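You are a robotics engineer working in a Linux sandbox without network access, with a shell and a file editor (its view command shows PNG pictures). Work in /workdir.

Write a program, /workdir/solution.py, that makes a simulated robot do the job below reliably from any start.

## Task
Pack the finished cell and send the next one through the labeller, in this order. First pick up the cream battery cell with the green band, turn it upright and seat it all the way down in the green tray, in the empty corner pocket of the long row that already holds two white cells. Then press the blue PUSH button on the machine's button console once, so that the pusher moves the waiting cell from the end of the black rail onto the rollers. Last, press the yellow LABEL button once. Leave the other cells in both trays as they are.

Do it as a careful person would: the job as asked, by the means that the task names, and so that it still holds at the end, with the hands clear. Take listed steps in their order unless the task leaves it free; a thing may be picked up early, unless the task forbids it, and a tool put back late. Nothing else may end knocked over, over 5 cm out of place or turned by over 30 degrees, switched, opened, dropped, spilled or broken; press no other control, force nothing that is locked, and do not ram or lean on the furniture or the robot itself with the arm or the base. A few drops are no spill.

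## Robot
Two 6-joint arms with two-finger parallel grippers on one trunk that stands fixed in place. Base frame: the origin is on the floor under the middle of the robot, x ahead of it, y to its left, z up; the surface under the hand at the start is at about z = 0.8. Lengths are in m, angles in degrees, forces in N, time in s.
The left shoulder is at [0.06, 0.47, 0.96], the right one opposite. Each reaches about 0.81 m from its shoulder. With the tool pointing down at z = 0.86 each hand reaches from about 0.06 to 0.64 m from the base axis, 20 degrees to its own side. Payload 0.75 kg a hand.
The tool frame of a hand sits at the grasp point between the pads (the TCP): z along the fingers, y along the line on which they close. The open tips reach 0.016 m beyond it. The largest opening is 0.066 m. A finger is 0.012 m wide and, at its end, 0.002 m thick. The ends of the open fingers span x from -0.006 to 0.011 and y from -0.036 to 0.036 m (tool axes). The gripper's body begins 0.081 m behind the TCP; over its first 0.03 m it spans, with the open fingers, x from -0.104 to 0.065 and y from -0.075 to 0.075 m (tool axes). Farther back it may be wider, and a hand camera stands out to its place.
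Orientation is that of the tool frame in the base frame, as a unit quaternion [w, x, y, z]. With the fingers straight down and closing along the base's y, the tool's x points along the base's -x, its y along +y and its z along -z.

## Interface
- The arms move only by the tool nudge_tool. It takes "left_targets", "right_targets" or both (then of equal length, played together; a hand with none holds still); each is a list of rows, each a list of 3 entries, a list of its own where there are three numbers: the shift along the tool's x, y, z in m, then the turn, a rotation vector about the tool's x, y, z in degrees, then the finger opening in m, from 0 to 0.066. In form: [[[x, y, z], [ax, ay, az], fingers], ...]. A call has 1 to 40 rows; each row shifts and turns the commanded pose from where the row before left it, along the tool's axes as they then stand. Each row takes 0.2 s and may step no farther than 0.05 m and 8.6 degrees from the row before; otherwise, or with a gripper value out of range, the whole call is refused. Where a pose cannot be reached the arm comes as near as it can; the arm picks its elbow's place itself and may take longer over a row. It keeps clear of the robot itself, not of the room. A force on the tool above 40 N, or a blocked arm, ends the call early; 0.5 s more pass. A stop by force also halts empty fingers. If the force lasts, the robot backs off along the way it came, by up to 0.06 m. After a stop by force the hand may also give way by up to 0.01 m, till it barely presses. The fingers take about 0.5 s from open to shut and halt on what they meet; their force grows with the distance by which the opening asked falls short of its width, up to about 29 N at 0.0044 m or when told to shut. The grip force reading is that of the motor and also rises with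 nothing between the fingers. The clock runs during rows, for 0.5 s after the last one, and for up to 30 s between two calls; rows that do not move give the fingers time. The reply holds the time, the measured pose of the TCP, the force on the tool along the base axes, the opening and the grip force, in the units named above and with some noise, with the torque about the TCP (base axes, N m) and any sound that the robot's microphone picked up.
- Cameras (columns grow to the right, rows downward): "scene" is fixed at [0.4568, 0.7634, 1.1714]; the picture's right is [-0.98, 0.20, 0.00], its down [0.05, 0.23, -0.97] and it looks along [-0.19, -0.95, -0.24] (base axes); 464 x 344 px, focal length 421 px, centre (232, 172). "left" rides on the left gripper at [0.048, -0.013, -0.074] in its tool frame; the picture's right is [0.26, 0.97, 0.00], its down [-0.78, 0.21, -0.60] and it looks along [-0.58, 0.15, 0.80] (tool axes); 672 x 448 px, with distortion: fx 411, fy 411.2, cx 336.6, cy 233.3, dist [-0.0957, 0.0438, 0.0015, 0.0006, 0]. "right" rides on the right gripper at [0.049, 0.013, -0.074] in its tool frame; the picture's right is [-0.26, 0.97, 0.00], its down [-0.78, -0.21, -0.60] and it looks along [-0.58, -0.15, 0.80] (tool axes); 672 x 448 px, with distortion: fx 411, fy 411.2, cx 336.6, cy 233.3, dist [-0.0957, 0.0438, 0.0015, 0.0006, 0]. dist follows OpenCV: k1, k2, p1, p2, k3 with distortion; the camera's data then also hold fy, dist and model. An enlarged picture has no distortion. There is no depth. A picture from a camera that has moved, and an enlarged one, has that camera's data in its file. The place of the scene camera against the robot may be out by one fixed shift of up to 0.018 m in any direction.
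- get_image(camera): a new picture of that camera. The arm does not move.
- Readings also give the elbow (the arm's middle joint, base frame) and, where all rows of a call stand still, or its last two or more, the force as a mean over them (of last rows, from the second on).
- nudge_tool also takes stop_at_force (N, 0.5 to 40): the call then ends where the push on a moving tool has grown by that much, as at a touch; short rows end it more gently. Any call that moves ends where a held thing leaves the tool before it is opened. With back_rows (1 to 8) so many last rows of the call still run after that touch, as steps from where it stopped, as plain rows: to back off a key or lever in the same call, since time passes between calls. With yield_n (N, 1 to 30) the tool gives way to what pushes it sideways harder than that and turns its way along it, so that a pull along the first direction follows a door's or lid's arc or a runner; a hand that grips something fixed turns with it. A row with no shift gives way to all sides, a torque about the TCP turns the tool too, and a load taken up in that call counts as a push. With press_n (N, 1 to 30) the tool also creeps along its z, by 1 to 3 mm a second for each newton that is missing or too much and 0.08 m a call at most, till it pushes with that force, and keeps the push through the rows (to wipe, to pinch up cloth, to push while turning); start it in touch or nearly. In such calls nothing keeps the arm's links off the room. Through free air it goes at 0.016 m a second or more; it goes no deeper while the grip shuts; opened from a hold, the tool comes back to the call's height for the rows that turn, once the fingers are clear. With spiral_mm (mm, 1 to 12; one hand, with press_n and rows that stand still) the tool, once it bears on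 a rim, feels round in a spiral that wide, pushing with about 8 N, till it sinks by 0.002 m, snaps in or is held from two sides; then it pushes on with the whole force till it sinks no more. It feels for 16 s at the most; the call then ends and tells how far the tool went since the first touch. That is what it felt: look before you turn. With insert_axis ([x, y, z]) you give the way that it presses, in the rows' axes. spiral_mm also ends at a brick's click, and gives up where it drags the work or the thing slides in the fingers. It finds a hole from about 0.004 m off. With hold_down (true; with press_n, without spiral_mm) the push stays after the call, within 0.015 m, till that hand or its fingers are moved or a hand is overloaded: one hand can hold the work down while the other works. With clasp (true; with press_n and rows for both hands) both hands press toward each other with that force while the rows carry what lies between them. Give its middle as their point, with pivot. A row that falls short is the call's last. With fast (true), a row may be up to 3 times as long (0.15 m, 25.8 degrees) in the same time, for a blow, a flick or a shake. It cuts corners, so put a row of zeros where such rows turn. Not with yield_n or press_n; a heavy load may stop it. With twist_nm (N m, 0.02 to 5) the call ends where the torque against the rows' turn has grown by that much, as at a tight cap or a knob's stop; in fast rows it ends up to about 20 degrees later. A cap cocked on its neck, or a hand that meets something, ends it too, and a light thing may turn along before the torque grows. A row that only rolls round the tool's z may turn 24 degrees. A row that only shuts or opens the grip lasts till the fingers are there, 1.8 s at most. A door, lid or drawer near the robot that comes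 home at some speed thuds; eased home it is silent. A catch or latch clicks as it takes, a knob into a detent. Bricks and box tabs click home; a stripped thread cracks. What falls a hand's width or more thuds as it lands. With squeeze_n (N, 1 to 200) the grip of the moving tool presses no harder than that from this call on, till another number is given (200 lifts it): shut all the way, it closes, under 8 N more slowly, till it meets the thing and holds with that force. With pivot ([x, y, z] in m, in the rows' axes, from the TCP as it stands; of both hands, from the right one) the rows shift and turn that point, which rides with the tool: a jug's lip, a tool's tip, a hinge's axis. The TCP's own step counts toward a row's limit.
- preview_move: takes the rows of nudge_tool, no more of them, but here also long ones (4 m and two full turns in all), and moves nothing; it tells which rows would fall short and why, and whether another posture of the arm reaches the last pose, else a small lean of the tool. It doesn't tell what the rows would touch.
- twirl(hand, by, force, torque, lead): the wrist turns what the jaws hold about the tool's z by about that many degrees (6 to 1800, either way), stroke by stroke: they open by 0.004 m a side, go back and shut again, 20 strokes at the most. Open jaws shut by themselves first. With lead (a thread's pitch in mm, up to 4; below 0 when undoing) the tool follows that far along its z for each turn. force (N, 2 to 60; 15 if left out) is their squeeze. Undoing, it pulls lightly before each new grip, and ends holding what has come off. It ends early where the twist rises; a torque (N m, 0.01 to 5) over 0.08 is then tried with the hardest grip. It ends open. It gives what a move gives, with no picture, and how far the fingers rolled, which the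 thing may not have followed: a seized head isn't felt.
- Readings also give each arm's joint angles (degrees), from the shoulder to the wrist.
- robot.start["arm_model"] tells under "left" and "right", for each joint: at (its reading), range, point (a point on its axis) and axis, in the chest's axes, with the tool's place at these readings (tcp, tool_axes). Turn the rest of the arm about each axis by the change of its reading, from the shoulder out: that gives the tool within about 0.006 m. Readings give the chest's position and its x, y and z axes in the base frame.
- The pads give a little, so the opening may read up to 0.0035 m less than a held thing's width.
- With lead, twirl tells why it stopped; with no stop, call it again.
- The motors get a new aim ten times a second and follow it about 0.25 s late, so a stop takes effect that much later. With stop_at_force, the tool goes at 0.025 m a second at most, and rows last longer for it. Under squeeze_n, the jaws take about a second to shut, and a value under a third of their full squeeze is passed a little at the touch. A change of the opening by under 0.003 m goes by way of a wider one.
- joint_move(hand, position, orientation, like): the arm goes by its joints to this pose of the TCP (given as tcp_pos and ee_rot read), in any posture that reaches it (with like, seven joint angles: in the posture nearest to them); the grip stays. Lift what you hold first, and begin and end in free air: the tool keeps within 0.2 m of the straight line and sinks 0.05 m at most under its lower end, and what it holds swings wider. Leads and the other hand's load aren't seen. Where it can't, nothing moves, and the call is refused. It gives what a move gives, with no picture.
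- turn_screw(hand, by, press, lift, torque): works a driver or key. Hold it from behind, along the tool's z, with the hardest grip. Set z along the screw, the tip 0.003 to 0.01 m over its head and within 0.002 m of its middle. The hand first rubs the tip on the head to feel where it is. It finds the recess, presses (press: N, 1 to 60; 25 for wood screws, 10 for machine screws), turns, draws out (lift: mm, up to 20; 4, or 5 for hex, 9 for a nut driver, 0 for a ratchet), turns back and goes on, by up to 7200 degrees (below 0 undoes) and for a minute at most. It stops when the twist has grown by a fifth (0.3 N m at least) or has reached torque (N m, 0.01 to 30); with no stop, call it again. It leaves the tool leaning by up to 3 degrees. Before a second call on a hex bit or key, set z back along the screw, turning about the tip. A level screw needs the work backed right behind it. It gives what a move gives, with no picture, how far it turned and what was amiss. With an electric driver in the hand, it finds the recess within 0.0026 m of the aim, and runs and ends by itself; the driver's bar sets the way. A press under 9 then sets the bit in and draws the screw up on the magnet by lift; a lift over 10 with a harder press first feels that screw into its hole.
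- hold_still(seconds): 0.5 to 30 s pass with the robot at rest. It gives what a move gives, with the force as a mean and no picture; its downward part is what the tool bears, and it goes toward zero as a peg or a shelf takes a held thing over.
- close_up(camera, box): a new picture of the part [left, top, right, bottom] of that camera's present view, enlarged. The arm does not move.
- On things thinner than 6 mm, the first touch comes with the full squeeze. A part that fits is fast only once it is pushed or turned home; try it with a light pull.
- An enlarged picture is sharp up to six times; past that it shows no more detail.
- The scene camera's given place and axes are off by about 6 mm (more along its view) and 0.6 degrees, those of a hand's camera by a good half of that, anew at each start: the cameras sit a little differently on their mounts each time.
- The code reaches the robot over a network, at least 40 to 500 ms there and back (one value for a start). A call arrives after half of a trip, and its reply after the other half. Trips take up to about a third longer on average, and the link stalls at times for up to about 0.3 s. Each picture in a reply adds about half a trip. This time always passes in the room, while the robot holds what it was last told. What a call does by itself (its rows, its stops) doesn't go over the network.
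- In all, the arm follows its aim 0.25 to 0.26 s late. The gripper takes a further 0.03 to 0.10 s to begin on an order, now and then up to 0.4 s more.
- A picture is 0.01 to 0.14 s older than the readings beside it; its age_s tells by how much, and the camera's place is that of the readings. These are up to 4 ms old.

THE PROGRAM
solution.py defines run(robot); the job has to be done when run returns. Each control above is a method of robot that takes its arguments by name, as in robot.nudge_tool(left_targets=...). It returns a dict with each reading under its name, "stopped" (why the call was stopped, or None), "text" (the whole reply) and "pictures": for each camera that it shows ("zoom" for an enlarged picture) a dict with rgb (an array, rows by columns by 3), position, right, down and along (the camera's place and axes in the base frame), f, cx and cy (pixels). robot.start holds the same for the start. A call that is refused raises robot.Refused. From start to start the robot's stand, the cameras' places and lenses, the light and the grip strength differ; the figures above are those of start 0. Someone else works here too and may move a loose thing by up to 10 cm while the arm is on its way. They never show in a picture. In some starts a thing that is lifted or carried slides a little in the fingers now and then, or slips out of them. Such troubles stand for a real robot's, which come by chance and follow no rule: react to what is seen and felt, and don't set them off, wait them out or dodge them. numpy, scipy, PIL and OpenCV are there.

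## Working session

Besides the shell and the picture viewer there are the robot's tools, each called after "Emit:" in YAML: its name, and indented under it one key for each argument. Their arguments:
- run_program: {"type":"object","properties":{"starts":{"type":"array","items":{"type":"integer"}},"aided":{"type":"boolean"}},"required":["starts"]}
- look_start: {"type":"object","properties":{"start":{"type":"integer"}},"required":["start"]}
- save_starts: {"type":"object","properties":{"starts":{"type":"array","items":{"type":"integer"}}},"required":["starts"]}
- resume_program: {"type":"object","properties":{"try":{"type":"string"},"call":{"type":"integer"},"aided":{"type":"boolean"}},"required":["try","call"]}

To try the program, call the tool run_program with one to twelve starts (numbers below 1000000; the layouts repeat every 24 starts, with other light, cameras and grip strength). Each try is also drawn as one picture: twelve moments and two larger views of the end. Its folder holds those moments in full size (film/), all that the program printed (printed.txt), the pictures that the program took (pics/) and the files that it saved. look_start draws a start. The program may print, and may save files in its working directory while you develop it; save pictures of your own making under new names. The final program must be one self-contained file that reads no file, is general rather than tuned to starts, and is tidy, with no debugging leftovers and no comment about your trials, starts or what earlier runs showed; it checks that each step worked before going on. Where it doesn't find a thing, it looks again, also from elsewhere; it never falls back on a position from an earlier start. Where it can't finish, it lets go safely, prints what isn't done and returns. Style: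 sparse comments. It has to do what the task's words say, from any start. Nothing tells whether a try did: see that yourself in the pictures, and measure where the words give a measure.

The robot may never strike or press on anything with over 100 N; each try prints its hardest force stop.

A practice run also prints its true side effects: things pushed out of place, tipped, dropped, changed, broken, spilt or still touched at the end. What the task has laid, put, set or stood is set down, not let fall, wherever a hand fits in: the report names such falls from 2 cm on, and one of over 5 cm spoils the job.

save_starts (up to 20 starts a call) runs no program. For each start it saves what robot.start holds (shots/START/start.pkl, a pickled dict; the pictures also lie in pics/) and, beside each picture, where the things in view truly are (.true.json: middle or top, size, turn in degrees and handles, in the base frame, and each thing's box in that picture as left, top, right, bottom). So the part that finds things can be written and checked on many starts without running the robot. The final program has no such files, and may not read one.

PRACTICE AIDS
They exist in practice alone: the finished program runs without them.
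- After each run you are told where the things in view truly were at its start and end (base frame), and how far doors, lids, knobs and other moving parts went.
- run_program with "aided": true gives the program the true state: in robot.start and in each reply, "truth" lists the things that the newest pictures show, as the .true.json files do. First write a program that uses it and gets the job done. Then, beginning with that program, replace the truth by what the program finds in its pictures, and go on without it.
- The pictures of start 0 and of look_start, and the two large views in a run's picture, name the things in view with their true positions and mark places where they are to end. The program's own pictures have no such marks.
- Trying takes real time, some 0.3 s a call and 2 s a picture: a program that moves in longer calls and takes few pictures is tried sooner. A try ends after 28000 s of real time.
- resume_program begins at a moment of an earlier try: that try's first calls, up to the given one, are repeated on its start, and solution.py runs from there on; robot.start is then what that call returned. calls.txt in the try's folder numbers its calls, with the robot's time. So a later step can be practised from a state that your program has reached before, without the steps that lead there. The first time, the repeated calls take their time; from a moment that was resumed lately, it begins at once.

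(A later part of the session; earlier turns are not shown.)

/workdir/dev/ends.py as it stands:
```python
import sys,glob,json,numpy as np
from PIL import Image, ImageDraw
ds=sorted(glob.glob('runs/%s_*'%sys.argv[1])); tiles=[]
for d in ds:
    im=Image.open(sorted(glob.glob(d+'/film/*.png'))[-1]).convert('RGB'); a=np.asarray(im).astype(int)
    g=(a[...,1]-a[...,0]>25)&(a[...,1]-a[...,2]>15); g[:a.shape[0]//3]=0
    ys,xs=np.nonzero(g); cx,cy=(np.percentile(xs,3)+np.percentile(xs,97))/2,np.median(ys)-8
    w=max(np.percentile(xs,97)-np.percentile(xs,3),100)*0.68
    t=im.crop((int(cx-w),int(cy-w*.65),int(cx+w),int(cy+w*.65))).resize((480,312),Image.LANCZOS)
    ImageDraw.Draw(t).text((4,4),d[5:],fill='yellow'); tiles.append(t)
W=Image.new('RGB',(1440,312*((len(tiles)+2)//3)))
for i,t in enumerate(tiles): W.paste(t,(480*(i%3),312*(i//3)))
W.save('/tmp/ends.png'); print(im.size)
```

Emit:
run_program:
  starts: [300012,311113,322202,333315,344404,355517,366606,377719,388808,399921,411010,422123]

```text
start 300012: the program ran to its end; ended at 246 s after 88 calls; force stops 0; side effects: none; picture: runs/048_start300012/film.png
truly, at the start (base frame, m): labelled cell middle [0.38, 0.095, 0.811], turned 0.0 degrees; green finished tray pocket two top [0.371, -0.033, 0.803], turned 180.0 degrees; blue push button middle [0.517, -0.069, 0.857], slid to -0.0 (shut 0.0, open 0.003); yellow label button middle [0.517, -0.109, 0.857], slid to -0.0 (shut 0.0, open 0.003); stock cell middle [0.371, -0.109, 0.838], turned -90.0 degrees; stock cell middle [0.371, -0.147, 0.838], turned -90.0 degrees; stock cell middle [0.409, -0.147, 0.838], turned -90.0 degrees; green finished tray middle [0.39, -0.09, 0.813], turned 180.0 degrees; green cycle button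 middle [0.517, -0.149, 0.857], slid to -0.0 (shut 0.0, open 0.003); new cell middle [0.519, 0.091, 0.838], turned -99.0 degrees; new cell middle [0.519, 0.129, 0.838], turned 94.0 degrees; black reset button middle [0.517, -0.189, 0.857], slid to -0.0 (shut 0.0, open 0.003); white feed button middle [0.517, -0.029, 0.857], slid to -0.0 (shut 0.0, open 0.003); new cell middle [0.519, 0.053, 0.838], turned -61.0 degrees; new cell middle [0.519, 0.167, 0.838], turned -111.0 degrees; red emergency stop middle [0.517, -0.242, 0.877], slid to 0.0 (shut 0.0, open 0.006)
truly, at the end (base frame, m): labelled cell middle [0.372, -0.032, 0.838], turned 90.0 degrees; green finished tray pocket two top [0.371, -0.033, 0.803], turned 180.0 degrees; blue push button middle [0.517, -0.069, 0.857], slid to -0.0 (shut 0.0, open 0.003); yellow label button middle [0.517, -0.109, 0.857], slid to -0.0 (shut 0.0, open 0.003); stock cell middle [0.371, -0.147, 0.838], turned -90.0 degrees; stock cell middle [0.409, -0.147, 0.838], turned -90.0 degrees; stock cell middle [0.371, -0.109, 0.838], turned -90.0 degrees; red emergency stop middle [0.517, -0.242, 0.877], slid to 0.0 (shut 0.0, open 0.006); black reset button middle [0.517, -0.189, 0.857], slid to -0.0 (shut 0.0, open 0.003); green finished tray middle [0.39, -0.09, 0.813], turned 180.0 degrees; green cycle button middle [0.517, -0.149, 0.857], slid to -0.0 (shut 0.0, open 0.003); new cell middle [0.519, 0.167, 0.838], turned -111.0 degrees
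truly, parts that move: blue push button slides from 0 (shut) to 3 (open) mm: -0 at the start, -0 to 3 on the way, -0 at the end; yellow label button slides from 0 (shut) to 3 (open) mm: -0 at the start, -0 to 3 on the way, -0 at the end; green cycle button slides from 0 (shut) to 3 (open) mm: -0 at the start, -0 to -0 on the way, -0 at the end; black reset button slides from 0 (shut) to 3 (open) mm: -0 at the start, -0 to -0 on the way, -0 at the end; white feed button slides from 0 (shut) to 3 (open) mm: -0 at the start, -0 to -0 on the way, -0 at the end; red emergency stop slides from 0 (shut) to 6 (open) mm: 0 at the start, 0 to 0 on the way, 0 at the end; red main switch turns from 0 (shut) to 90 (open) degrees: 90 at the start, 90 to 90 on the way, 90 at the end; red tester probe slides from 0 (shut) to 13 (open) mm: 0 at the start, 0 to 0 on the way, 0 at the end

start 311113: the program ran to its end; ended at 253 s after 93 calls; force stops 0; side effects: none; picture: runs/048_start311113/film.png
truly, at the start (base frame, m): labelled cell middle [0.38, 0.145, 0.811], turned 0.0 degrees; green finished tray pocket two top [0.371, 0.017, 0.803], turned 180.0 degrees; blue push button middle [0.517, -0.019, 0.857], slid to -0.0 (shut 0.0, open 0.003); yellow label button middle [0.517, -0.059, 0.857], slid to -0.0 (shut 0.0, open 0.003); stock cell middle [0.371, -0.097, 0.838], turned -90.0 degrees; stock cell middle [0.371, -0.059, 0.838], turned -90.0 degrees; stock cell middle [0.409, -0.097, 0.838], turned -90.0 degrees; green finished tray middle [0.39, -0.04, 0.813], turned 180.0 degrees; green cycle button middle [0.517, -0.099, 0.857], slid to -0.0 (shut 0.0, open 0.003); black reset button middle [0.517, -0.139, 0.857], slid to -0.0 (shut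 0.0, open 0.003); red emergency stop middle [0.517, -0.192, 0.877], slid to 0.0 (shut 0.0, open 0.006); white feed button middle [0.517, 0.021, 0.857], slid to -0.0 (shut 0.0, open 0.003); new cell middle [0.519, 0.103, 0.838], turned -61.0 degrees; new cell middle [0.519, 0.141, 0.838], turned -99.0 degrees; new cell middle [0.519, 0.179, 0.838], turned 94.0 degrees; new cell middle [0.519, 0.217, 0.838], turned -111.0 degrees
truly, at the end (base frame, m): labelled cell middle [0.372, 0.016, 0.838], turned 109.0 degrees; green finished tray pocket two top [0.37, 0.016, 0.803], turned -180.0 degrees; blue push button middle [0.517, -0.019, 0.857], slid to -0.0 (shut 0.0, open 0.003); yellow label button middle [0.517, -0.059, 0.857], slid to -0.0 (shut 0.0, open 0.003); stock cell middle [0.371, -0.098, 0.838], turned -90.0 degrees; red emergency stop middle [0.517, -0.192, 0.877], slid to 0.0 (shut 0.0, open 0.006); stock cell middle [0.409, -0.098, 0.838], turned -90.0 degrees; stock cell middle [0.371, -0.06, 0.838], turned -90.0 degrees; new cell middle [0.519, 0.217, 0.838], turned -111.0 degrees; cleaning brush middle [0.52, -0.42, 0.817], turned -96.0 degrees; new cell middle [0.519, 0.179, 0.838], turned 94.0 degrees
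truly, parts that move: blue push button slides from 0 (shut) to 3 (open) mm: -0 at the start, -0 to 3 on the way, -0 at the end; yellow label button slides from 0 (shut) to 3 (open) mm: -0 at the start, -0 to 3 on the way, -0 at the end; green cycle button slides from 0 (shut) to 3 (open) mm: -0 at the start, -0 to -0 on the way, -0 at the end; black reset button slides from 0 (shut) to 3 (open) mm: -0 at the start, -0 to -0 on the way, -0 at the end; red emergency stop slides from 0 (shut) to 6 (open) mm: 0 at the start, 0 to 0 on the way, 0 at the end; white feed button slides from 0 (shut) to 3 (open) mm: -0 at the start, -0 to -0 on the way, -0 at the end; red main switch turns from 0 (shut) to 90 (open) degrees: 90 at the start, 90 to 90 on the way, 90 at the end; red tester probe slides from 0 (shut) to 13 (open) mm: 0 at the start, 0 to 0 on the way, 0 at the end

start 322202: the program ran to its end; ended at 248 s after 90 calls; force stops 0; side effects: none; picture: runs/048_start322202/film.png
truly, at the start (base frame, m): labelled cell middle [0.38, 0.095, 0.811], turned 0.0 degrees; green finished tray pocket two top [0.371, -0.033, 0.803], turned -180.0 degrees; blue push button middle [0.517, -0.069, 0.857], slid to -0.0 (shut 0.0, open 0.003); yellow label button middle [0.517, -0.109, 0.857], slid to -0.0 (shut 0.0, open 0.003); stock cell middle [0.371, -0.147, 0.838], turned -90.0 degrees; stock cell middle [0.371, -0.109, 0.838], turned -90.0 degrees; stock cell middle [0.409, -0.147, 0.838], turned -90.0 degrees; green finished tray middle [0.39, -0.09, 0.813], turned -180.0 degrees; red emergency stop middle [0.517, -0.242, 0.877], slid to 0.0 (shut 0.0, open 0.006); black reset button middle [0.517, -0.189, 0.857], slid to -0.0 (shut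 0.0, open 0.003); green cycle button middle [0.517, -0.149, 0.857], slid to -0.0 (shut 0.0, open 0.003); new cell middle [0.519, 0.091, 0.838], turned -99.0 degrees; new cell middle [0.519, 0.053, 0.838], turned -61.0 degrees; new cell middle [0.519, 0.129, 0.838], turned 94.0 degrees; white feed button middle [0.517, -0.029, 0.857], slid to -0.0 (shut 0.0, open 0.003); new cell middle [0.519, 0.167, 0.838], turned -110.0 degrees
truly, at the end (base frame, m): labelled cell middle [0.371, -0.033, 0.838], turned 89.0 degrees; green finished tray pocket two top [0.371, -0.032, 0.803], turned 180.0 degrees; blue push button middle [0.517, -0.069, 0.857], slid to -0.0 (shut 0.0, open 0.003); yellow label button middle [0.517, -0.109, 0.857], slid to -0.0 (shut 0.0, open 0.003); stock cell middle [0.371, -0.146, 0.838], turned -90.0 degrees; stock cell middle [0.409, -0.147, 0.838], turned -90.0 degrees; red emergency stop middle [0.517, -0.242, 0.877], slid to 0.0 (shut 0.0, open 0.006); stock cell middle [0.371, -0.108, 0.838], turned -90.0 degrees; black reset button middle [0.517, -0.189, 0.857], slid to -0.0 (shut 0.0, open 0.003); green finished tray middle [0.39, -0.09, 0.813], turned 180.0 degrees; green cycle button middle [0.517, -0.149, 0.857], slid to -0.0 (shut 0.0, open 0.003); red main switch middle [0.571, -0.242, 0.862], turned to 90.0 degrees (shut 0.0, open 90.0); cleaning brush middle [0.52, -0.47, 0.817], turned -96.0 degrees; new cell middle [0.519, 0.167, 0.838], turned -110.0 degrees
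truly, parts that move: blue push button slides from 0 (shut) to 3 (open) mm: -0 at the start, -0 to 3 on the way, -0 at the end; yellow label button slides from 0 (shut) to 3 (open) mm: -0 at the start, -0 to 3 on the way, -0 at the end; red emergency stop slides from 0 (shut) to 6 (open) mm: 0 at the start, 0 to 0 on the way, 0 at the end; black reset button slides from 0 (shut) to 3 (open) mm: -0 at the start, -0 to -0 on the way, -0 at the end; green cycle button slides from 0 (shut) to 3 (open) mm: -0 at the start, -0 to -0 on the way, -0 at the end; white feed button slides from 0 (shut) to 3 (open) mm: -0 at the start, -0 to -0 on the way, -0 at the end; red main switch turns from 0 (shut) to 90 (open) degrees: 90 at the start, 90 to 90 on the way, 90 at the end; red tester probe slides from 0 (shut) to 13 (open) mm: 0 at the start, 0 to 0 on the way, 0 at the end

start 333315: the program ran to its end; ended at 233 s after 82 calls; force stops 0; side effects: none; picture: runs/048_start333315/film.png
truly, at the start (base frame, m): labelled cell middle [0.38, 0.195, 0.811], turned 0.0 degrees; green finished tray pocket two top [0.371, 0.067, 0.803], turned 180.0 degrees; blue push button middle [0.517, 0.031, 0.857], slid to -0.0 (shut 0.0, open 0.003); yellow label button middle [0.517, -0.009, 0.857], slid to -0.0 (shut 0.0, open 0.003); stock cell middle [0.371, -0.047, 0.838], turned -90.0 degrees; stock cell middle [0.371, -0.009, 0.838], turned -90.0 degrees; stock cell middle [0.409, -0.047, 0.838], turned -90.0 degrees; green finished tray middle [0.39, 0.01, 0.813], turned 180.0 degrees; white feed button middle [0.517, 0.071, 0.857], slid to -0.0 (shut 0.0, open 0.003); new cell middle [0.519, 0.153, 0.838], turned -61.0 degrees; new cell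 middle [0.519, 0.191, 0.838], turned -99.0 degrees; red emergency stop middle [0.517, -0.142, 0.877], slid to 0.0 (shut 0.0, open 0.006); new cell middle [0.519, 0.229, 0.838], turned 94.0 degrees; green cycle button middle [0.517, -0.049, 0.857], slid to -0.0 (shut 0.0, open 0.003); black reset button middle [0.517, -0.089, 0.857], slid to -0.0 (shut 0.0, open 0.003); new cell middle [0.519, 0.267, 0.838], turned -111.0 degrees
truly, at the end (base frame, m): labelled cell middle [0.373, 0.065, 0.838], turned 30.0 degrees; green finished tray pocket two top [0.373, 0.065, 0.803], turned 180.0 degrees; blue push button middle [0.517, 0.031, 0.857], slid to -0.0 (shut 0.0, open 0.003); yellow label button middle [0.517, -0.009, 0.857], slid to -0.0 (shut 0.0, open 0.003); new cell middle [0.519, 0.267, 0.838], turned -111.0 degrees; new cell middle [0.519, 0.229, 0.838], turned 94.0 degrees; red tester probe middle [0.522, 0.48, 0.856], slid to 0.0 (shut 0.0, open 0.013); cleaning brush middle [0.52, -0.37, 0.817], turned -96.0 degrees; new cell middle [0.519, 0.191, 0.838], turned -99.0 degrees; red emergency stop middle [0.517, -0.142, 0.877], slid to 0.0 (shut 0.0, open 0.006); stock cell middle [0.372, -0.049, 0.838], turned -90.0 degrees; new cell middle [0.557, 0.267, 0.838], turned 129.0 degrees
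truly, parts that move: blue push button slides from 0 (shut) to 3 (open) mm: -0 at the start, -0 to 3 on the way, -0 at the end; yellow label button slides from 0 (shut) to 3 (open) mm: -0 at the start, -0 to 3 on the way, -0 at the end; white feed button slides from 0 (shut) to 3 (open) mm: -0 at the start, -0 to -0 on the way, -0 at the end; red emergency stop slides from 0 (shut) to 6 (open) mm: 0 at the start, 0 to 0 on the way, 0 at the end; green cycle button slides from 0 (shut) to 3 (open) mm: -0 at the start, -0 to -0 on the way, -0 at the end; black reset button slides from 0 (shut) to 3 (open) mm: -0 at the start, -0 to -0 on the way, -0 at the end; red main switch turns from 0 (shut) to 90 (open) degrees: 90 at the start, 90 to 90 on the way, 90 at the end; red tester probe slides from 0 (shut) to 13 (open) mm: 0 at the start, 0 to 0 on the way, 0 at the end

start 344404: the program ran to its end; ended at 235 s after 89 calls; force stops 0; side effects: none; picture: runs/048_start344404/film.png
truly, at the start (base frame, m): labelled cell middle [0.38, 0.145, 0.811], turned 0.0 degrees; green finished tray pocket two top [0.371, 0.017, 0.803], turned -180.0 degrees; blue push button middle [0.517, -0.019, 0.857], slid to -0.0 (shut 0.0, open 0.003); yellow label button middle [0.517, -0.059, 0.857], slid to -0.0 (shut 0.0, open 0.003); stock cell middle [0.371, -0.097, 0.838], turned -90.0 degrees; stock cell middle [0.409, -0.097, 0.838], turned -90.0 degrees; stock cell middle [0.371, -0.059, 0.838], turned -90.0 degrees; red emergency stop middle [0.517, -0.192, 0.877], slid to 0.0 (shut 0.0, open 0.006); black reset button middle [0.517, -0.139, 0.857], slid to -0.0 (shut 0.0, open 0.003); green finished tray middle [0.39, -0.04, 0.813], turned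 -180.0 degrees; green cycle button middle [0.517, -0.099, 0.857], slid to -0.0 (shut 0.0, open 0.003); new cell middle [0.519, 0.141, 0.838], turned -99.0 degrees; new cell middle [0.519, 0.179, 0.838], turned 94.0 degrees; new cell middle [0.519, 0.103, 0.838], turned -61.0 degrees; new cell middle [0.519, 0.217, 0.838], turned -110.0 degrees; white feed button middle [0.517, 0.021, 0.857], slid to -0.0 (shut 0.0, open 0.003)
truly, at the end (base frame, m): labelled cell middle [0.372, 0.018, 0.838], turned 122.0 degrees; green finished tray pocket two top [0.371, 0.017, 0.803], turned 180.0 degrees; blue push button middle [0.517, -0.019, 0.857], slid to -0.0 (shut 0.0, open 0.003); yellow label button middle [0.517, -0.059, 0.857], slid to -0.0 (shut 0.0, open 0.003); stock cell middle [0.371, -0.097, 0.838], turned -90.0 degrees; red emergency stop middle [0.517, -0.192, 0.877], slid to 0.0 (shut 0.0, open 0.006); stock cell middle [0.409, -0.097, 0.838], turned -90.0 degrees; stock cell middle [0.371, -0.059, 0.838], turned -90.0 degrees; new cell middle [0.519, 0.217, 0.838], turned -110.0 degrees; cleaning brush middle [0.52, -0.42, 0.817], turned -96.0 degrees; black reset button middle [0.517, -0.139, 0.857], slid to -0.0 (shut 0.0, open 0.003); new cell middle [0.519, 0.179, 0.838], turned 94.0 degrees
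truly, parts that move: blue push button slides from 0 (shut) to 3 (open) mm: -0 at the start, -0 to 3 on the way, -0 at the end; yellow label button slides from 0 (shut) to 3 (open) mm: -0 at the start, -0 to 3 on the way, -0 at the end; red emergency stop slides from 0 (shut) to 6 (open) mm: 0 at the start, 0 to 0 on the way, 0 at the end; black reset button slides from 0 (shut) to 3 (open) mm: -0 at the start, -0 to -0 on the way, -0 at the end; green cycle button slides from 0 (shut) to 3 (open) mm: -0 at the start, -0 to -0 on the way, -0 at the end; white feed button slides from 0 (shut) to 3 (open) mm: -0 at the start, -0 to -0 on the way, -0 at the end; red main switch turns from 0 (shut) to 90 (open) degrees: 90 at the start, 90 to 90 on the way, 90 at the end; red tester probe slides from 0 (shut) to 13 (open) mm: 0 at the start, 0 to 0 on the way, 0 at the end

start 355517: the program ran to its end; ended at 254 s after 90 calls; force stops 0; side effects: none; picture: runs/048_start355517/film.png
truly, at the start (base frame, m): labelled cell middle [0.38, 0.095, 0.811], turned 0.0 degrees; green finished tray pocket two top [0.371, -0.033, 0.803], turned -180.0 degrees; blue push button middle [0.517, -0.069, 0.857], slid to -0.0 (shut 0.0, open 0.003); yellow label button middle [0.517, -0.109, 0.857], slid to -0.0 (shut 0.0, open 0.003); stock cell middle [0.371, -0.109, 0.838], turned -90.0 degrees; stock cell middle [0.371, -0.147, 0.838], turned -90.0 degrees; stock cell middle [0.409, -0.147, 0.838], turned -90.0 degrees; green finished tray middle [0.39, -0.09, 0.813], turned -180.0 degrees; green cycle button middle [0.517, -0.149, 0.857], slid to -0.0 (shut 0.0, open 0.003); black reset button middle [0.517, -0.189, 0.857], slid to -0.0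 (shut 0.0, open 0.003); red emergency stop middle [0.517, -0.242, 0.877], slid to 0.0 (shut 0.0, open 0.006); white feed button middle [0.517, -0.029, 0.857], slid to -0.0 (shut 0.0, open 0.003); new cell middle [0.519, 0.053, 0.838], turned -61.0 degrees; new cell middle [0.519, 0.091, 0.838], turned -99.0 degrees; new cell middle [0.519, 0.129, 0.838], turned 94.0 degrees; new cell middle [0.519, 0.167, 0.838], turned -110.0 degrees
truly, at the end (base frame, m): labelled cell middle [0.372, -0.033, 0.838], turned 89.0 degrees; green finished tray pocket two top [0.371, -0.033, 0.803], turned -180.0 degrees; blue push button middle [0.517, -0.069, 0.857], slid to -0.0 (shut 0.0, open 0.003); yellow label button middle [0.517, -0.109, 0.857], slid to -0.0 (shut 0.0, open 0.003); stock cell middle [0.371, -0.147, 0.838], turned -90.0 degrees; stock cell middle [0.409, -0.147, 0.838], turned -90.0 degrees; red emergency stop middle [0.517, -0.242, 0.877], slid to 0.0 (shut 0.0, open 0.006); stock cell middle [0.371, -0.109, 0.838], turned -90.0 degrees; black reset button middle [0.517, -0.189, 0.857], slid to -0.0 (shut 0.0, open 0.003); green finished tray middle [0.39, -0.09, 0.813], turned -180.0 degrees; green cycle button middle [0.517, -0.149, 0.857], slid to -0.0 (shut 0.0, open 0.003); red main switch middle [0.571, -0.242, 0.862], turned to 90.0 degrees (shut 0.0, open 90.0); new cell middle [0.519, 0.167, 0.838], turned -110.0 degrees; cleaning brush middle [0.52, -0.47, 0.817], turned -96.0 degrees
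truly, parts that move: blue push button slides from 0 (shut) to 3 (open) mm: -0 at the start, -0 to 3 on the way, -0 at the end; yellow label button slides from 0 (shut) to 3 (open) mm: -0 at the start, -0 to 3 on the way, -0 at the end; green cycle button slides from 0 (shut) to 3 (open) mm: -0 at the start, -0 to -0 on the way, -0 at the end; black reset button slides from 0 (shut) to 3 (open) mm: -0 at the start, -0 to -0 on the way, -0 at the end; red emergency stop slides from 0 (shut) to 6 (open) mm: 0 at the start, 0 to 0 on the way, 0 at the end; white feed button slides from 0 (shut) to 3 (open) mm: -0 at the start, -0 to -0 on the way, -0 at the end; red main switch turns from 0 (shut) to 90 (open) degrees: 90 at the start, 90 to 90 on the way, 90 at the end

start 366606: the program ran to its end; ended at 245 s after 88 calls; force stops 0; side effects: none; picture: runs/048_start366606/film.png
truly, at the start (base frame, m): labelled cell middle [0.38, 0.195, 0.811], turned 0.0 degrees; green finished tray pocket two top [0.371, 0.067, 0.803], turned -180.0 degrees; blue push button middle [0.517, 0.031, 0.857], slid to -0.0 (shut 0.0, open 0.003); yellow label button middle [0.517, -0.009, 0.857], slid to -0.0 (shut 0.0, open 0.003); stock cell middle [0.371, -0.047, 0.838], turned -90.0 degrees; stock cell middle [0.371, -0.009, 0.838], turned -90.0 degrees; stock cell middle [0.409, -0.047, 0.838], turned -90.0 degrees; green finished tray middle [0.39, 0.01, 0.813], turned -180.0 degrees; red emergency stop middle [0.517, -0.142, 0.877], slid to 0.0 (shut 0.0, open 0.006); green cycle button middle [0.517, -0.049, 0.857], slid to -0.0 (shut 0.0, open 0.003); black reset button middle [0.517, -0.089, 0.857], slid to -0.0 (shut 0.0, open 0.003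); white feed button middle [0.517, 0.071, 0.857], slid to -0.0 (shut 0.0, open 0.003); red main switch middle [0.571, -0.142, 0.862], turned to 90.0 degrees (shut 0.0, open 90.0); new cell middle [0.519, 0.153, 0.838], turned -61.0 degrees; new cell middle [0.519, 0.191, 0.838], turned -99.0 degrees; new cell middle [0.519, 0.229, 0.838], turned 94.0 degrees
truly, at the end (base frame, m): labelled cell middle [0.372, 0.066, 0.838], turned 29.0 degrees; green finished tray pocket two top [0.372, 0.066, 0.803], turned 180.0 degrees; blue push button middle [0.517, 0.031, 0.857], slid to -0.0 (shut 0.0, open 0.003); yellow label button middle [0.517, -0.009, 0.857], slid to -0.0 (shut 0.0, open 0.003); new cell middle [0.519, 0.229, 0.838], turned 94.0 degrees; cleaning brush middle [0.52, -0.37, 0.817], turned -96.0 degrees; new cell middle [0.519, 0.191, 0.838], turned -99.0 degrees; red emergency stop middle [0.517, -0.142, 0.877], slid to 0.0 (shut 0.0, open 0.006); stock cell middle [0.371, -0.048, 0.838], turned -90.0 degrees; new cell middle [0.519, 0.153, 0.838], turned -61.0 degrees
truly, parts that move: blue push button slides from 0 (shut) to 3 (open) mm: -0 at the start, -0 to 3 on the way, -0 at the end; yellow label button slides from 0 (shut) to 3 (open) mm: -0 at the start, -0 to 3 on the way, -0 at the end; red emergency stop slides from 0 (shut) to 6 (open) mm: 0 at the start, 0 to 0 on the way, 0 at the end; green cycle button slides from 0 (shut) to 3 (open) mm: -0 at the start, -0 to -0 on the way, -0 at the end; black reset button slides from 0 (shut) to 3 (open) mm: -0 at the start, -0 to -0 on the way, -0 at the end; white feed button slides from 0 (shut) to 3 (open) mm: -0 at the start, -0 to -0 on the way, -0 at the end; red main switch turns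 from 0 (shut) to 90 (open) degrees: 90 at the start, 90 to 90 on the way, 90 at the end; red tester probe slides from 0 (shut) to 13 (open) mm: 0 at the start, 0 to 0 on the way, 0 at the end

start 377719: the program ran to its end; ended at 231 s after 84 calls; force stops 0; side effects: none; picture: runs/048_start377719/film.png
truly, at the start (base frame, m): labelled cell middle [0.38, 0.145, 0.811], turned 0.0 degrees; green finished tray pocket two top [0.371, 0.017, 0.803], turned -180.0 degrees; blue push button middle [0.517, -0.019, 0.857], slid to -0.0 (shut 0.0, open 0.003); yellow label button middle [0.517, -0.059, 0.857], slid to -0.0 (shut 0.0, open 0.003); stock cell middle [0.371, -0.097, 0.838], turned -90.0 degrees; stock cell middle [0.371, -0.059, 0.838], turned -90.0 degrees; stock cell middle [0.409, -0.097, 0.838], turned -90.0 degrees; green finished tray middle [0.39, -0.04, 0.813], turned -180.0 degrees; new cell middle [0.519, 0.141, 0.838], turned -99.0 degrees; new cell middle [0.519, 0.179, 0.838], turned 94.0 degrees; new cell middle [0.519, 0.103, 0.838], turned -61.0 degrees; new cell middle [0.519, 0.217, 0.838], turned -110.0 degrees; white feed button middle [0.517, 0.021, 0.857], slid to -0.0 (shut 0.0, open 0.003); red emergency stop middle [0.517, -0.192, 0.877], slid to 0.0 (shut 0.0, open 0.006); black reset button middle [0.517, -0.139, 0.857], slid to -0.0 (shut 0.0, open 0.003); green cycle button middle [0.517, -0.099, 0.857], slid to -0.0 (shut 0.0, open 0.003)
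truly, at the end (base frame, m): labelled cell middle [0.372, 0.018, 0.838], turned 122.0 degrees; green finished tray pocket two top [0.372, 0.017, 0.803], turned 180.0 degrees; blue push button middle [0.517, -0.019, 0.857], slid to -0.0 (shut 0.0, open 0.003); yellow label button middle [0.517, -0.059, 0.857], slid to -0.0 (shut 0.0, open 0.003); stock cell middle [0.371, -0.097, 0.838], turned -90.0 degrees; red emergency stop middle [0.517, -0.192, 0.877], slid to 0.0 (shut 0.0, open 0.006); stock cell middle [0.409, -0.097, 0.838], turned -90.0 degrees; red tester probe middle [0.522, 0.43, 0.856], slid to 0.0 (shut 0.0, open 0.013); stock cell middle [0.371, -0.059, 0.838], turned -90.0 degrees; new cell middle [0.519, 0.217, 0.838], turned -110.0 degrees; black reset button middle [0.517, -0.139, 0.857], slid to -0.0 (shut 0.0, open 0.003); new cell middle [0.519, 0.179, 0.838], turned 94.0 degrees
truly, parts that move: blue push button slides from 0 (shut) to 3 (open) mm: -0 at the start, -0 to 3 on the way, -0 at the end; yellow label button slides from 0 (shut) to 3 (open) mm: -0 at the start, -0 to 3 on the way, -0 at the end; white feed button slides from 0 (shut) to 3 (open) mm: -0 at the start, -0 to -0 on the way, -0 at the end; red emergency stop slides from 0 (shut) to 6 (open) mm: 0 at the start, 0 to 0 on the way, 0 at the end; black reset button slides from 0 (shut) to 3 (open) mm: -0 at the start, -0 to -0 on the way, -0 at the end; green cycle button slides from 0 (shut) to 3 (open) mm: -0 at the start, -0 to -0 on the way, -0 at the end; red main switch turns from 0 (shut) to 90 (open) degrees: 90 at the start, 90 to 90 on the way, 90 at the end; red tester probe slides from 0 (shut) to 13 (open) mm: 0 at the start, 0 to 0 on the way, 0 at the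 end

start 388808: the program ran to its end; ended at 246 s after 89 calls; force stops 0; side effects: none; picture: runs/048_start388808/film.png
truly, at the start (base frame, m): labelled cell middle [0.38, 0.095, 0.811], turned 0.0 degrees; green finished tray pocket two top [0.371, -0.033, 0.803], turned -180.0 degrees; blue push button middle [0.517, -0.069, 0.857], slid to -0.0 (shut 0.0, open 0.003); yellow label button middle [0.517, -0.109, 0.857], slid to -0.0 (shut 0.0, open 0.003); stock cell middle [0.371, -0.147, 0.838], turned -90.0 degrees; stock cell middle [0.371, -0.109, 0.838], turned -90.0 degrees; stock cell middle [0.409, -0.147, 0.838], turned -90.0 degrees; red emergency stop middle [0.517, -0.242, 0.877], slid to 0.0 (shut 0.0, open 0.006); green finished tray middle [0.39, -0.09, 0.813], turned -180.0 degrees; black reset button middle [0.517, -0.189, 0.857], slid to -0.0 (shut 0.0, open 0.003); green cycle button middle [0.517, -0.149, 0.857], slid to -0.0 (shut 0.0, open 0.003); new cell middle [0.519, 0.091, 0.838], turned -99.0 degrees; new cell middle [0.519, 0.129, 0.838], turned 94.0 degrees; new cell middle [0.519, 0.053, 0.838], turned -61.0 degrees; new cell middle [0.519, 0.167, 0.838], turned -110.0 degrees; white feed button middle [0.517, -0.029, 0.857], slid to -0.0 (shut 0.0, open 0.003)
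truly, at the end (base frame, m): labelled cell middle [0.373, -0.031, 0.838], turned 92.0 degrees; green finished tray pocket two top [0.372, -0.032, 0.803], turned 179.0 degrees; blue push button middle [0.517, -0.069, 0.857], slid to -0.0 (shut 0.0, open 0.003); yellow label button middle [0.517, -0.109, 0.857], slid to -0.0 (shut 0.0, open 0.003); stock cell middle [0.371, -0.146, 0.838], turned -91.0 degrees; stock cell middle [0.409, -0.146, 0.838], turned -91.0 degrees; stock cell middle [0.372, -0.108, 0.838], turned -91.0 degrees; black reset button middle [0.517, -0.189, 0.857], slid to -0.0 (shut 0.0, open 0.003); green finished tray middle [0.391, -0.089, 0.813], turned 179.0 degrees; green cycle button middle [0.517, -0.149, 0.857], slid to -0.0 (shut 0.0, open 0.003); new cell middle [0.519, 0.167, 0.838], turned -110.0 degrees
truly, parts that move: blue push button slides from 0 (shut) to 3 (open) mm: -0 at the start, -0 to 3 on the way, -0 at the end; yellow label button slides from 0 (shut) to 3 (open) mm: -0 at the start, -0 to 3 on the way, -0 at the end; red emergency stop slides from 0 (shut) to 6 (open) mm: 0 at the start, 0 to 0 on the way, 0 at the end; black reset button slides from 0 (shut) to 3 (open) mm: -0 at the start, -0 to -0 on the way, -0 at the end; green cycle button slides from 0 (shut) to 3 (open) mm: -0 at the start, -0 to -0 on the way, -0 at the end; white feed button slides from 0 (shut) to 3 (open) mm: -0 at the start, -0 to -0 on the way, -0 at the end; red main switch turns from 0 (shut) to 90 (open) degrees: 90 at the start, 90 to 90 on the way, 90 at the end; red tester probe slides from 0 (shut) to 13 (open) mm: 0 at the start, 0 to 0 on the way, 0 at the end

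start 399921: the program ran to its end; ended at 228 s after 84 calls; force stops 0; side effects: none; picture: runs/048_start399921/film.png
truly, at the start (base frame, m): labelled cell middle [0.38, 0.145, 0.811], turned 0.0 degrees; green finished tray pocket two top [0.371, 0.017, 0.803], turned 180.0 degrees; blue push button middle [0.517, -0.019, 0.857], slid to -0.0 (shut 0.0, open 0.003); yellow label button middle [0.517, -0.059, 0.857], slid to -0.0 (shut 0.0, open 0.003); stock cell middle [0.371, -0.097, 0.838], turned -90.0 degrees; stock cell middle [0.409, -0.097, 0.838], turned -90.0 degrees; stock cell middle [0.371, -0.059, 0.838], turned -90.0 degrees; red emergency stop middle [0.517, -0.192, 0.877], slid to 0.0 (shut 0.0, open 0.006); green finished tray middle [0.39, -0.04, 0.813], turned 180.0 degrees; black reset button middle [0.517, -0.139, 0.857], slid to -0.0 (shut 0.0, open 0.003); green cycle button middle [0.517, -0.099, 0.857], slid to -0.0 (shut 0.0, open 0.003); white feed button middle [0.517, 0.021, 0.857], slid to -0.0 (shut 0.0, open 0.003); new cell middle [0.519, 0.103, 0.838], turned -61.0 degrees; new cell middle [0.519, 0.141, 0.838], turned -99.0 degrees; new cell middle [0.519, 0.179, 0.838], turned 94.0 degrees; red main switch middle [0.571, -0.192, 0.862], turned to 90.0 degrees (shut 0.0, open 90.0)
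truly, at the end (base frame, m): labelled cell middle [0.372, 0.018, 0.838], turned 122.0 degrees; green finished tray pocket two top [0.372, 0.017, 0.803], turned 180.0 degrees; blue push button middle [0.517, -0.019, 0.857], slid to -0.0 (shut 0.0, open 0.003); yellow label button middle [0.517, -0.059, 0.857], slid to -0.0 (shut 0.0, open 0.003); stock cell middle [0.371, -0.097, 0.838], turned -90.0 degrees; red emergency stop middle [0.517, -0.192, 0.877], slid to 0.0 (shut 0.0, open 0.006); stock cell middle [0.409, -0.097, 0.838], turned -90.0 degrees; stock cell middle [0.371, -0.059, 0.838], turned -90.0 degrees; new cell middle [0.519, 0.217, 0.838], turned -111.0 degrees; cleaning brush middle [0.52, -0.42, 0.817], turned -96.0 degrees; black reset button middle [0.517, -0.139, 0.857], slid to -0.0 (shut 0.0, open 0.003); new cell middle [0.519, 0.179, 0.838], turned 94.0 degrees
truly, parts that move: blue push button slides from 0 (shut) to 3 (open) mm: -0 at the start, -0 to 3 on the way, -0 at the end; yellow label button slides from 0 (shut) to 3 (open) mm: -0 at the start, -0 to 3 on the way, -0 at the end; red emergency stop slides from 0 (shut) to 6 (open) mm: 0 at the start, 0 to 0 on the way, 0 at the end; black reset button slides from 0 (shut) to 3 (open) mm: -0 at the start, -0 to -0 on the way, -0 at the end; green cycle button slides from 0 (shut) to 3 (open) mm: -0 at the start, -0 to -0 on the way, -0 at the end; white feed button slides from 0 (shut) to 3 (open) mm: -0 at the start, -0 to -0 on the way, -0 at the end; red main switch turns from 0 (shut) to 90 (open) degrees: 90 at the start, 90 to 90 on the way, 90 at the end; red tester probe slides from 0 (shut) to 13 (open) mm: 0 at the start, 0 to 0 on the way, 0 at the end

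start 411010: the program ran to its end; ended at 236 s after 90 calls; force stops 0; side effects: none; picture: runs/048_start411010/film.png
truly, at the start (base frame, m): labelled cell middle [0.38, 0.095, 0.811], turned 0.0 degrees; green finished tray pocket two top [0.371, -0.033, 0.803], turned -180.0 degrees; blue push button middle [0.517, -0.069, 0.857], slid to -0.0 (shut 0.0, open 0.003); yellow label button middle [0.517, -0.109, 0.857], slid to -0.0 (shut 0.0, open 0.003); stock cell middle [0.371, -0.147, 0.838], turned -90.0 degrees; stock cell middle [0.371, -0.109, 0.838], turned -90.0 degrees; stock cell middle [0.409, -0.147, 0.838], turned -90.0 degrees; green finished tray middle [0.39, -0.09, 0.813], turned -180.0 degrees; white feed button middle [0.517, -0.029, 0.857], slid to -0.0 (shut 0.0, open 0.003); new cell middle [0.519, 0.053, 0.838], turned -61.0 degrees; new cell middle [0.519, 0.091, 0.838], turned -99.0 degrees; red emergency stop middle [0.517, -0.242, 0.877], slid to 0.0 (shut 0.0, open 0.006); new cell middle [0.519, 0.129, 0.838], turned 94.0 degrees; new cell middle [0.519, 0.167, 0.838], turned -110.0 degrees; black reset button middle [0.517, -0.189, 0.857], slid to -0.0 (shut 0.0, open 0.003); green cycle button middle [0.517, -0.149, 0.857], slid to -0.0 (shut 0.0, open 0.003)
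truly, at the end (base frame, m): labelled cell middle [0.372, -0.033, 0.838], turned 91.0 degrees; green finished tray pocket two top [0.371, -0.033, 0.803], turned 180.0 degrees; blue push button middle [0.517, -0.069, 0.857], slid to -0.0 (shut 0.0, open 0.003); yellow label button middle [0.517, -0.109, 0.857], slid to -0.0 (shut 0.0, open 0.003); stock cell middle [0.371, -0.147, 0.838], turned -90.0 degrees; stock cell middle [0.409, -0.147, 0.838], turned -90.0 degrees; stock cell middle [0.371, -0.109, 0.838], turned -90.0 degrees; black reset button middle [0.517, -0.189, 0.857], slid to -0.0 (shut 0.0, open 0.003); green finished tray middle [0.39, -0.09, 0.813], turned 180.0 degrees; green cycle button middle [0.517, -0.149, 0.857], slid to -0.0 (shut 0.0, open 0.003); new cell middle [0.519, 0.167, 0.838], turned -110.0 degrees; red main switch middle [0.571, -0.242, 0.862], turned to 90.0 degrees (shut 0.0, open 90.0)
truly, parts that move: blue push button slides from 0 (shut) to 3 (open) mm: -0 at the start, -0 to 3 on the way, -0 at the end; yellow label button slides from 0 (shut) to 3 (open) mm: -0 at the start, -0 to 3 on the way, -0 at the end; white feed button slides from 0 (shut) to 3 (open) mm: -0 at the start, -0 to -0 on the way, -0 at the end; red emergency stop slides from 0 (shut) to 6 (open) mm: 0 at the start, 0 to 0 on the way, 0 at the end; black reset button slides from 0 (shut) to 3 (open) mm: -0 at the start, -0 to -0 on the way, -0 at the end; green cycle button slides from 0 (shut) to 3 (open) mm: -0 at the start, -0 to -0 on the way, -0 at the end; red main switch turns from 0 (shut) to 90 (open) degrees: 90 at the start, 90 to 90 on the way, 90 at the end; red tester probe slides from 0 (shut) to 13 (open) mm: 0 at the start, 0 to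 0 on the way, 0 at the end

start 422123: the program ran to its end; ended at 249 s after 85 calls; force stops 0; side effects: none; picture: runs/048_start422123/film.png
truly, at the start (base frame, m): labelled cell middle [0.38, 0.145, 0.811], turned 0.0 degrees; green finished tray pocket two top [0.371, 0.017, 0.803], turned 180.0 degrees; blue push button middle [0.517, -0.019, 0.857], slid to -0.0 (shut 0.0, open 0.003); yellow label button middle [0.517, -0.059, 0.857], slid to -0.0 (shut 0.0, open 0.003); stock cell middle [0.371, -0.097, 0.838], turned -90.0 degrees; stock cell middle [0.371, -0.059, 0.838], turned -90.0 degrees; stock cell middle [0.409, -0.097, 0.838], turned -90.0 degrees; green finished tray middle [0.39, -0.04, 0.813], turned 180.0 degrees; red emergency stop middle [0.517, -0.192, 0.877], slid to 0.0 (shut 0.0, open 0.006); green cycle button middle [0.517, -0.099, 0.857], slid to -0.0 (shut 0.0, open 0.003); black reset button middle [0.517, -0.139, 0.857], slid to -0.0 (shut 0.0, open 0.003); white feed button middle [0.517, 0.021, 0.857], slid to -0.0 (shut 0.0, open 0.003); new cell middle [0.519, 0.103, 0.838], turned -61.0 degrees; new cell middle [0.519, 0.141, 0.838], turned -99.0 degrees; new cell middle [0.519, 0.179, 0.838], turned 94.0 degrees; new cell middle [0.519, 0.217, 0.838], turned -111.0 degrees
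truly, at the end (base frame, m): labelled cell middle [0.372, 0.016, 0.838], turned 21.0 degrees; green finished tray pocket two top [0.372, 0.017, 0.803], turned 180.0 degrees; blue push button middle [0.517, -0.019, 0.857], slid to -0.0 (shut 0.0, open 0.003); yellow label button middle [0.517, -0.059, 0.857], slid to -0.0 (shut 0.0, open 0.003); stock cell middle [0.371, -0.097, 0.838], turned -90.0 degrees; red emergency stop middle [0.517, -0.192, 0.877], slid to 0.0 (shut 0.0, open 0.006); stock cell middle [0.409, -0.098, 0.838], turned -90.0 degrees; stock cell middle [0.371, -0.059, 0.838], turned -90.0 degrees; black reset button middle [0.517, -0.139, 0.857], slid to -0.0 (shut 0.0, open 0.003)
truly, parts that move: blue push button slides from 0 (shut) to 3 (open) mm: -0 at the start, -0 to 3 on the way, -0 at the end; yellow label button slides from 0 (shut) to 3 (open) mm: -0 at the start, -0 to 3 on the way, -0 at the end; red emergency stop slides from 0 (shut) to 6 (open) mm: 0 at the start, 0 to 0 on the way, 0 at the end; green cycle button slides from 0 (shut) to 3 (open) mm: -0 at the start, -0 to -0 on the way, -0 at the end; black reset button slides from 0 (shut) to 3 (open) mm: -0 at the start, -0 to -0 on the way, -0 at the end; white feed button slides from 0 (shut) to 3 (open) mm: -0 at the start, -0 to -0 on the way, -0 at the end; red main switch turns from 0 (shut) to 90 (open) degrees: 90 at the start, 90 to 90 on the way, 90 at the end; red tester probe slides from 0 (shut) to 13 (open) mm: 0 at the start, 0 to 0 on the way, 0 at the end
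```

```bash
cd /workdir && cmp solution.py dev/final_v2.py && echo same && wc -l solution.py && python3 dev/ends.py 048; grep -n "open(\|pickle\|truth\|imwrite\|np.save\|np.load" solution.py | head
```

```text
same
1397 solution.py
(640, 400)
```

View /tmp/ends.png

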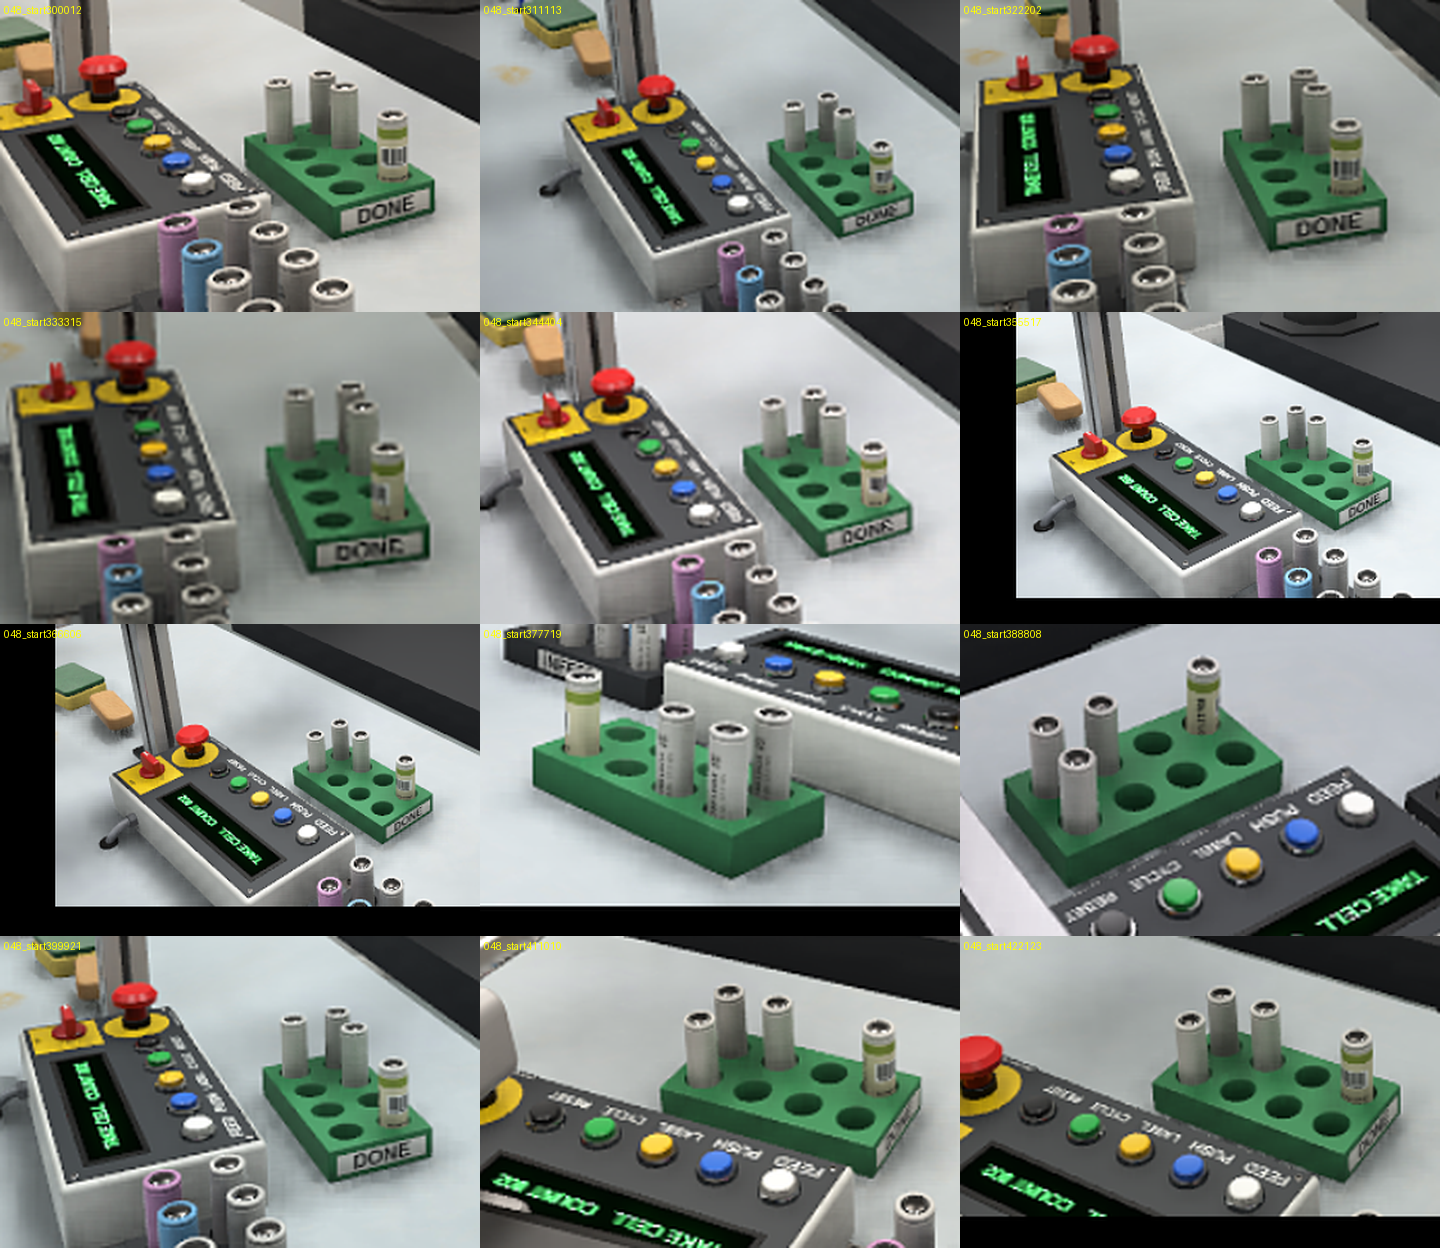

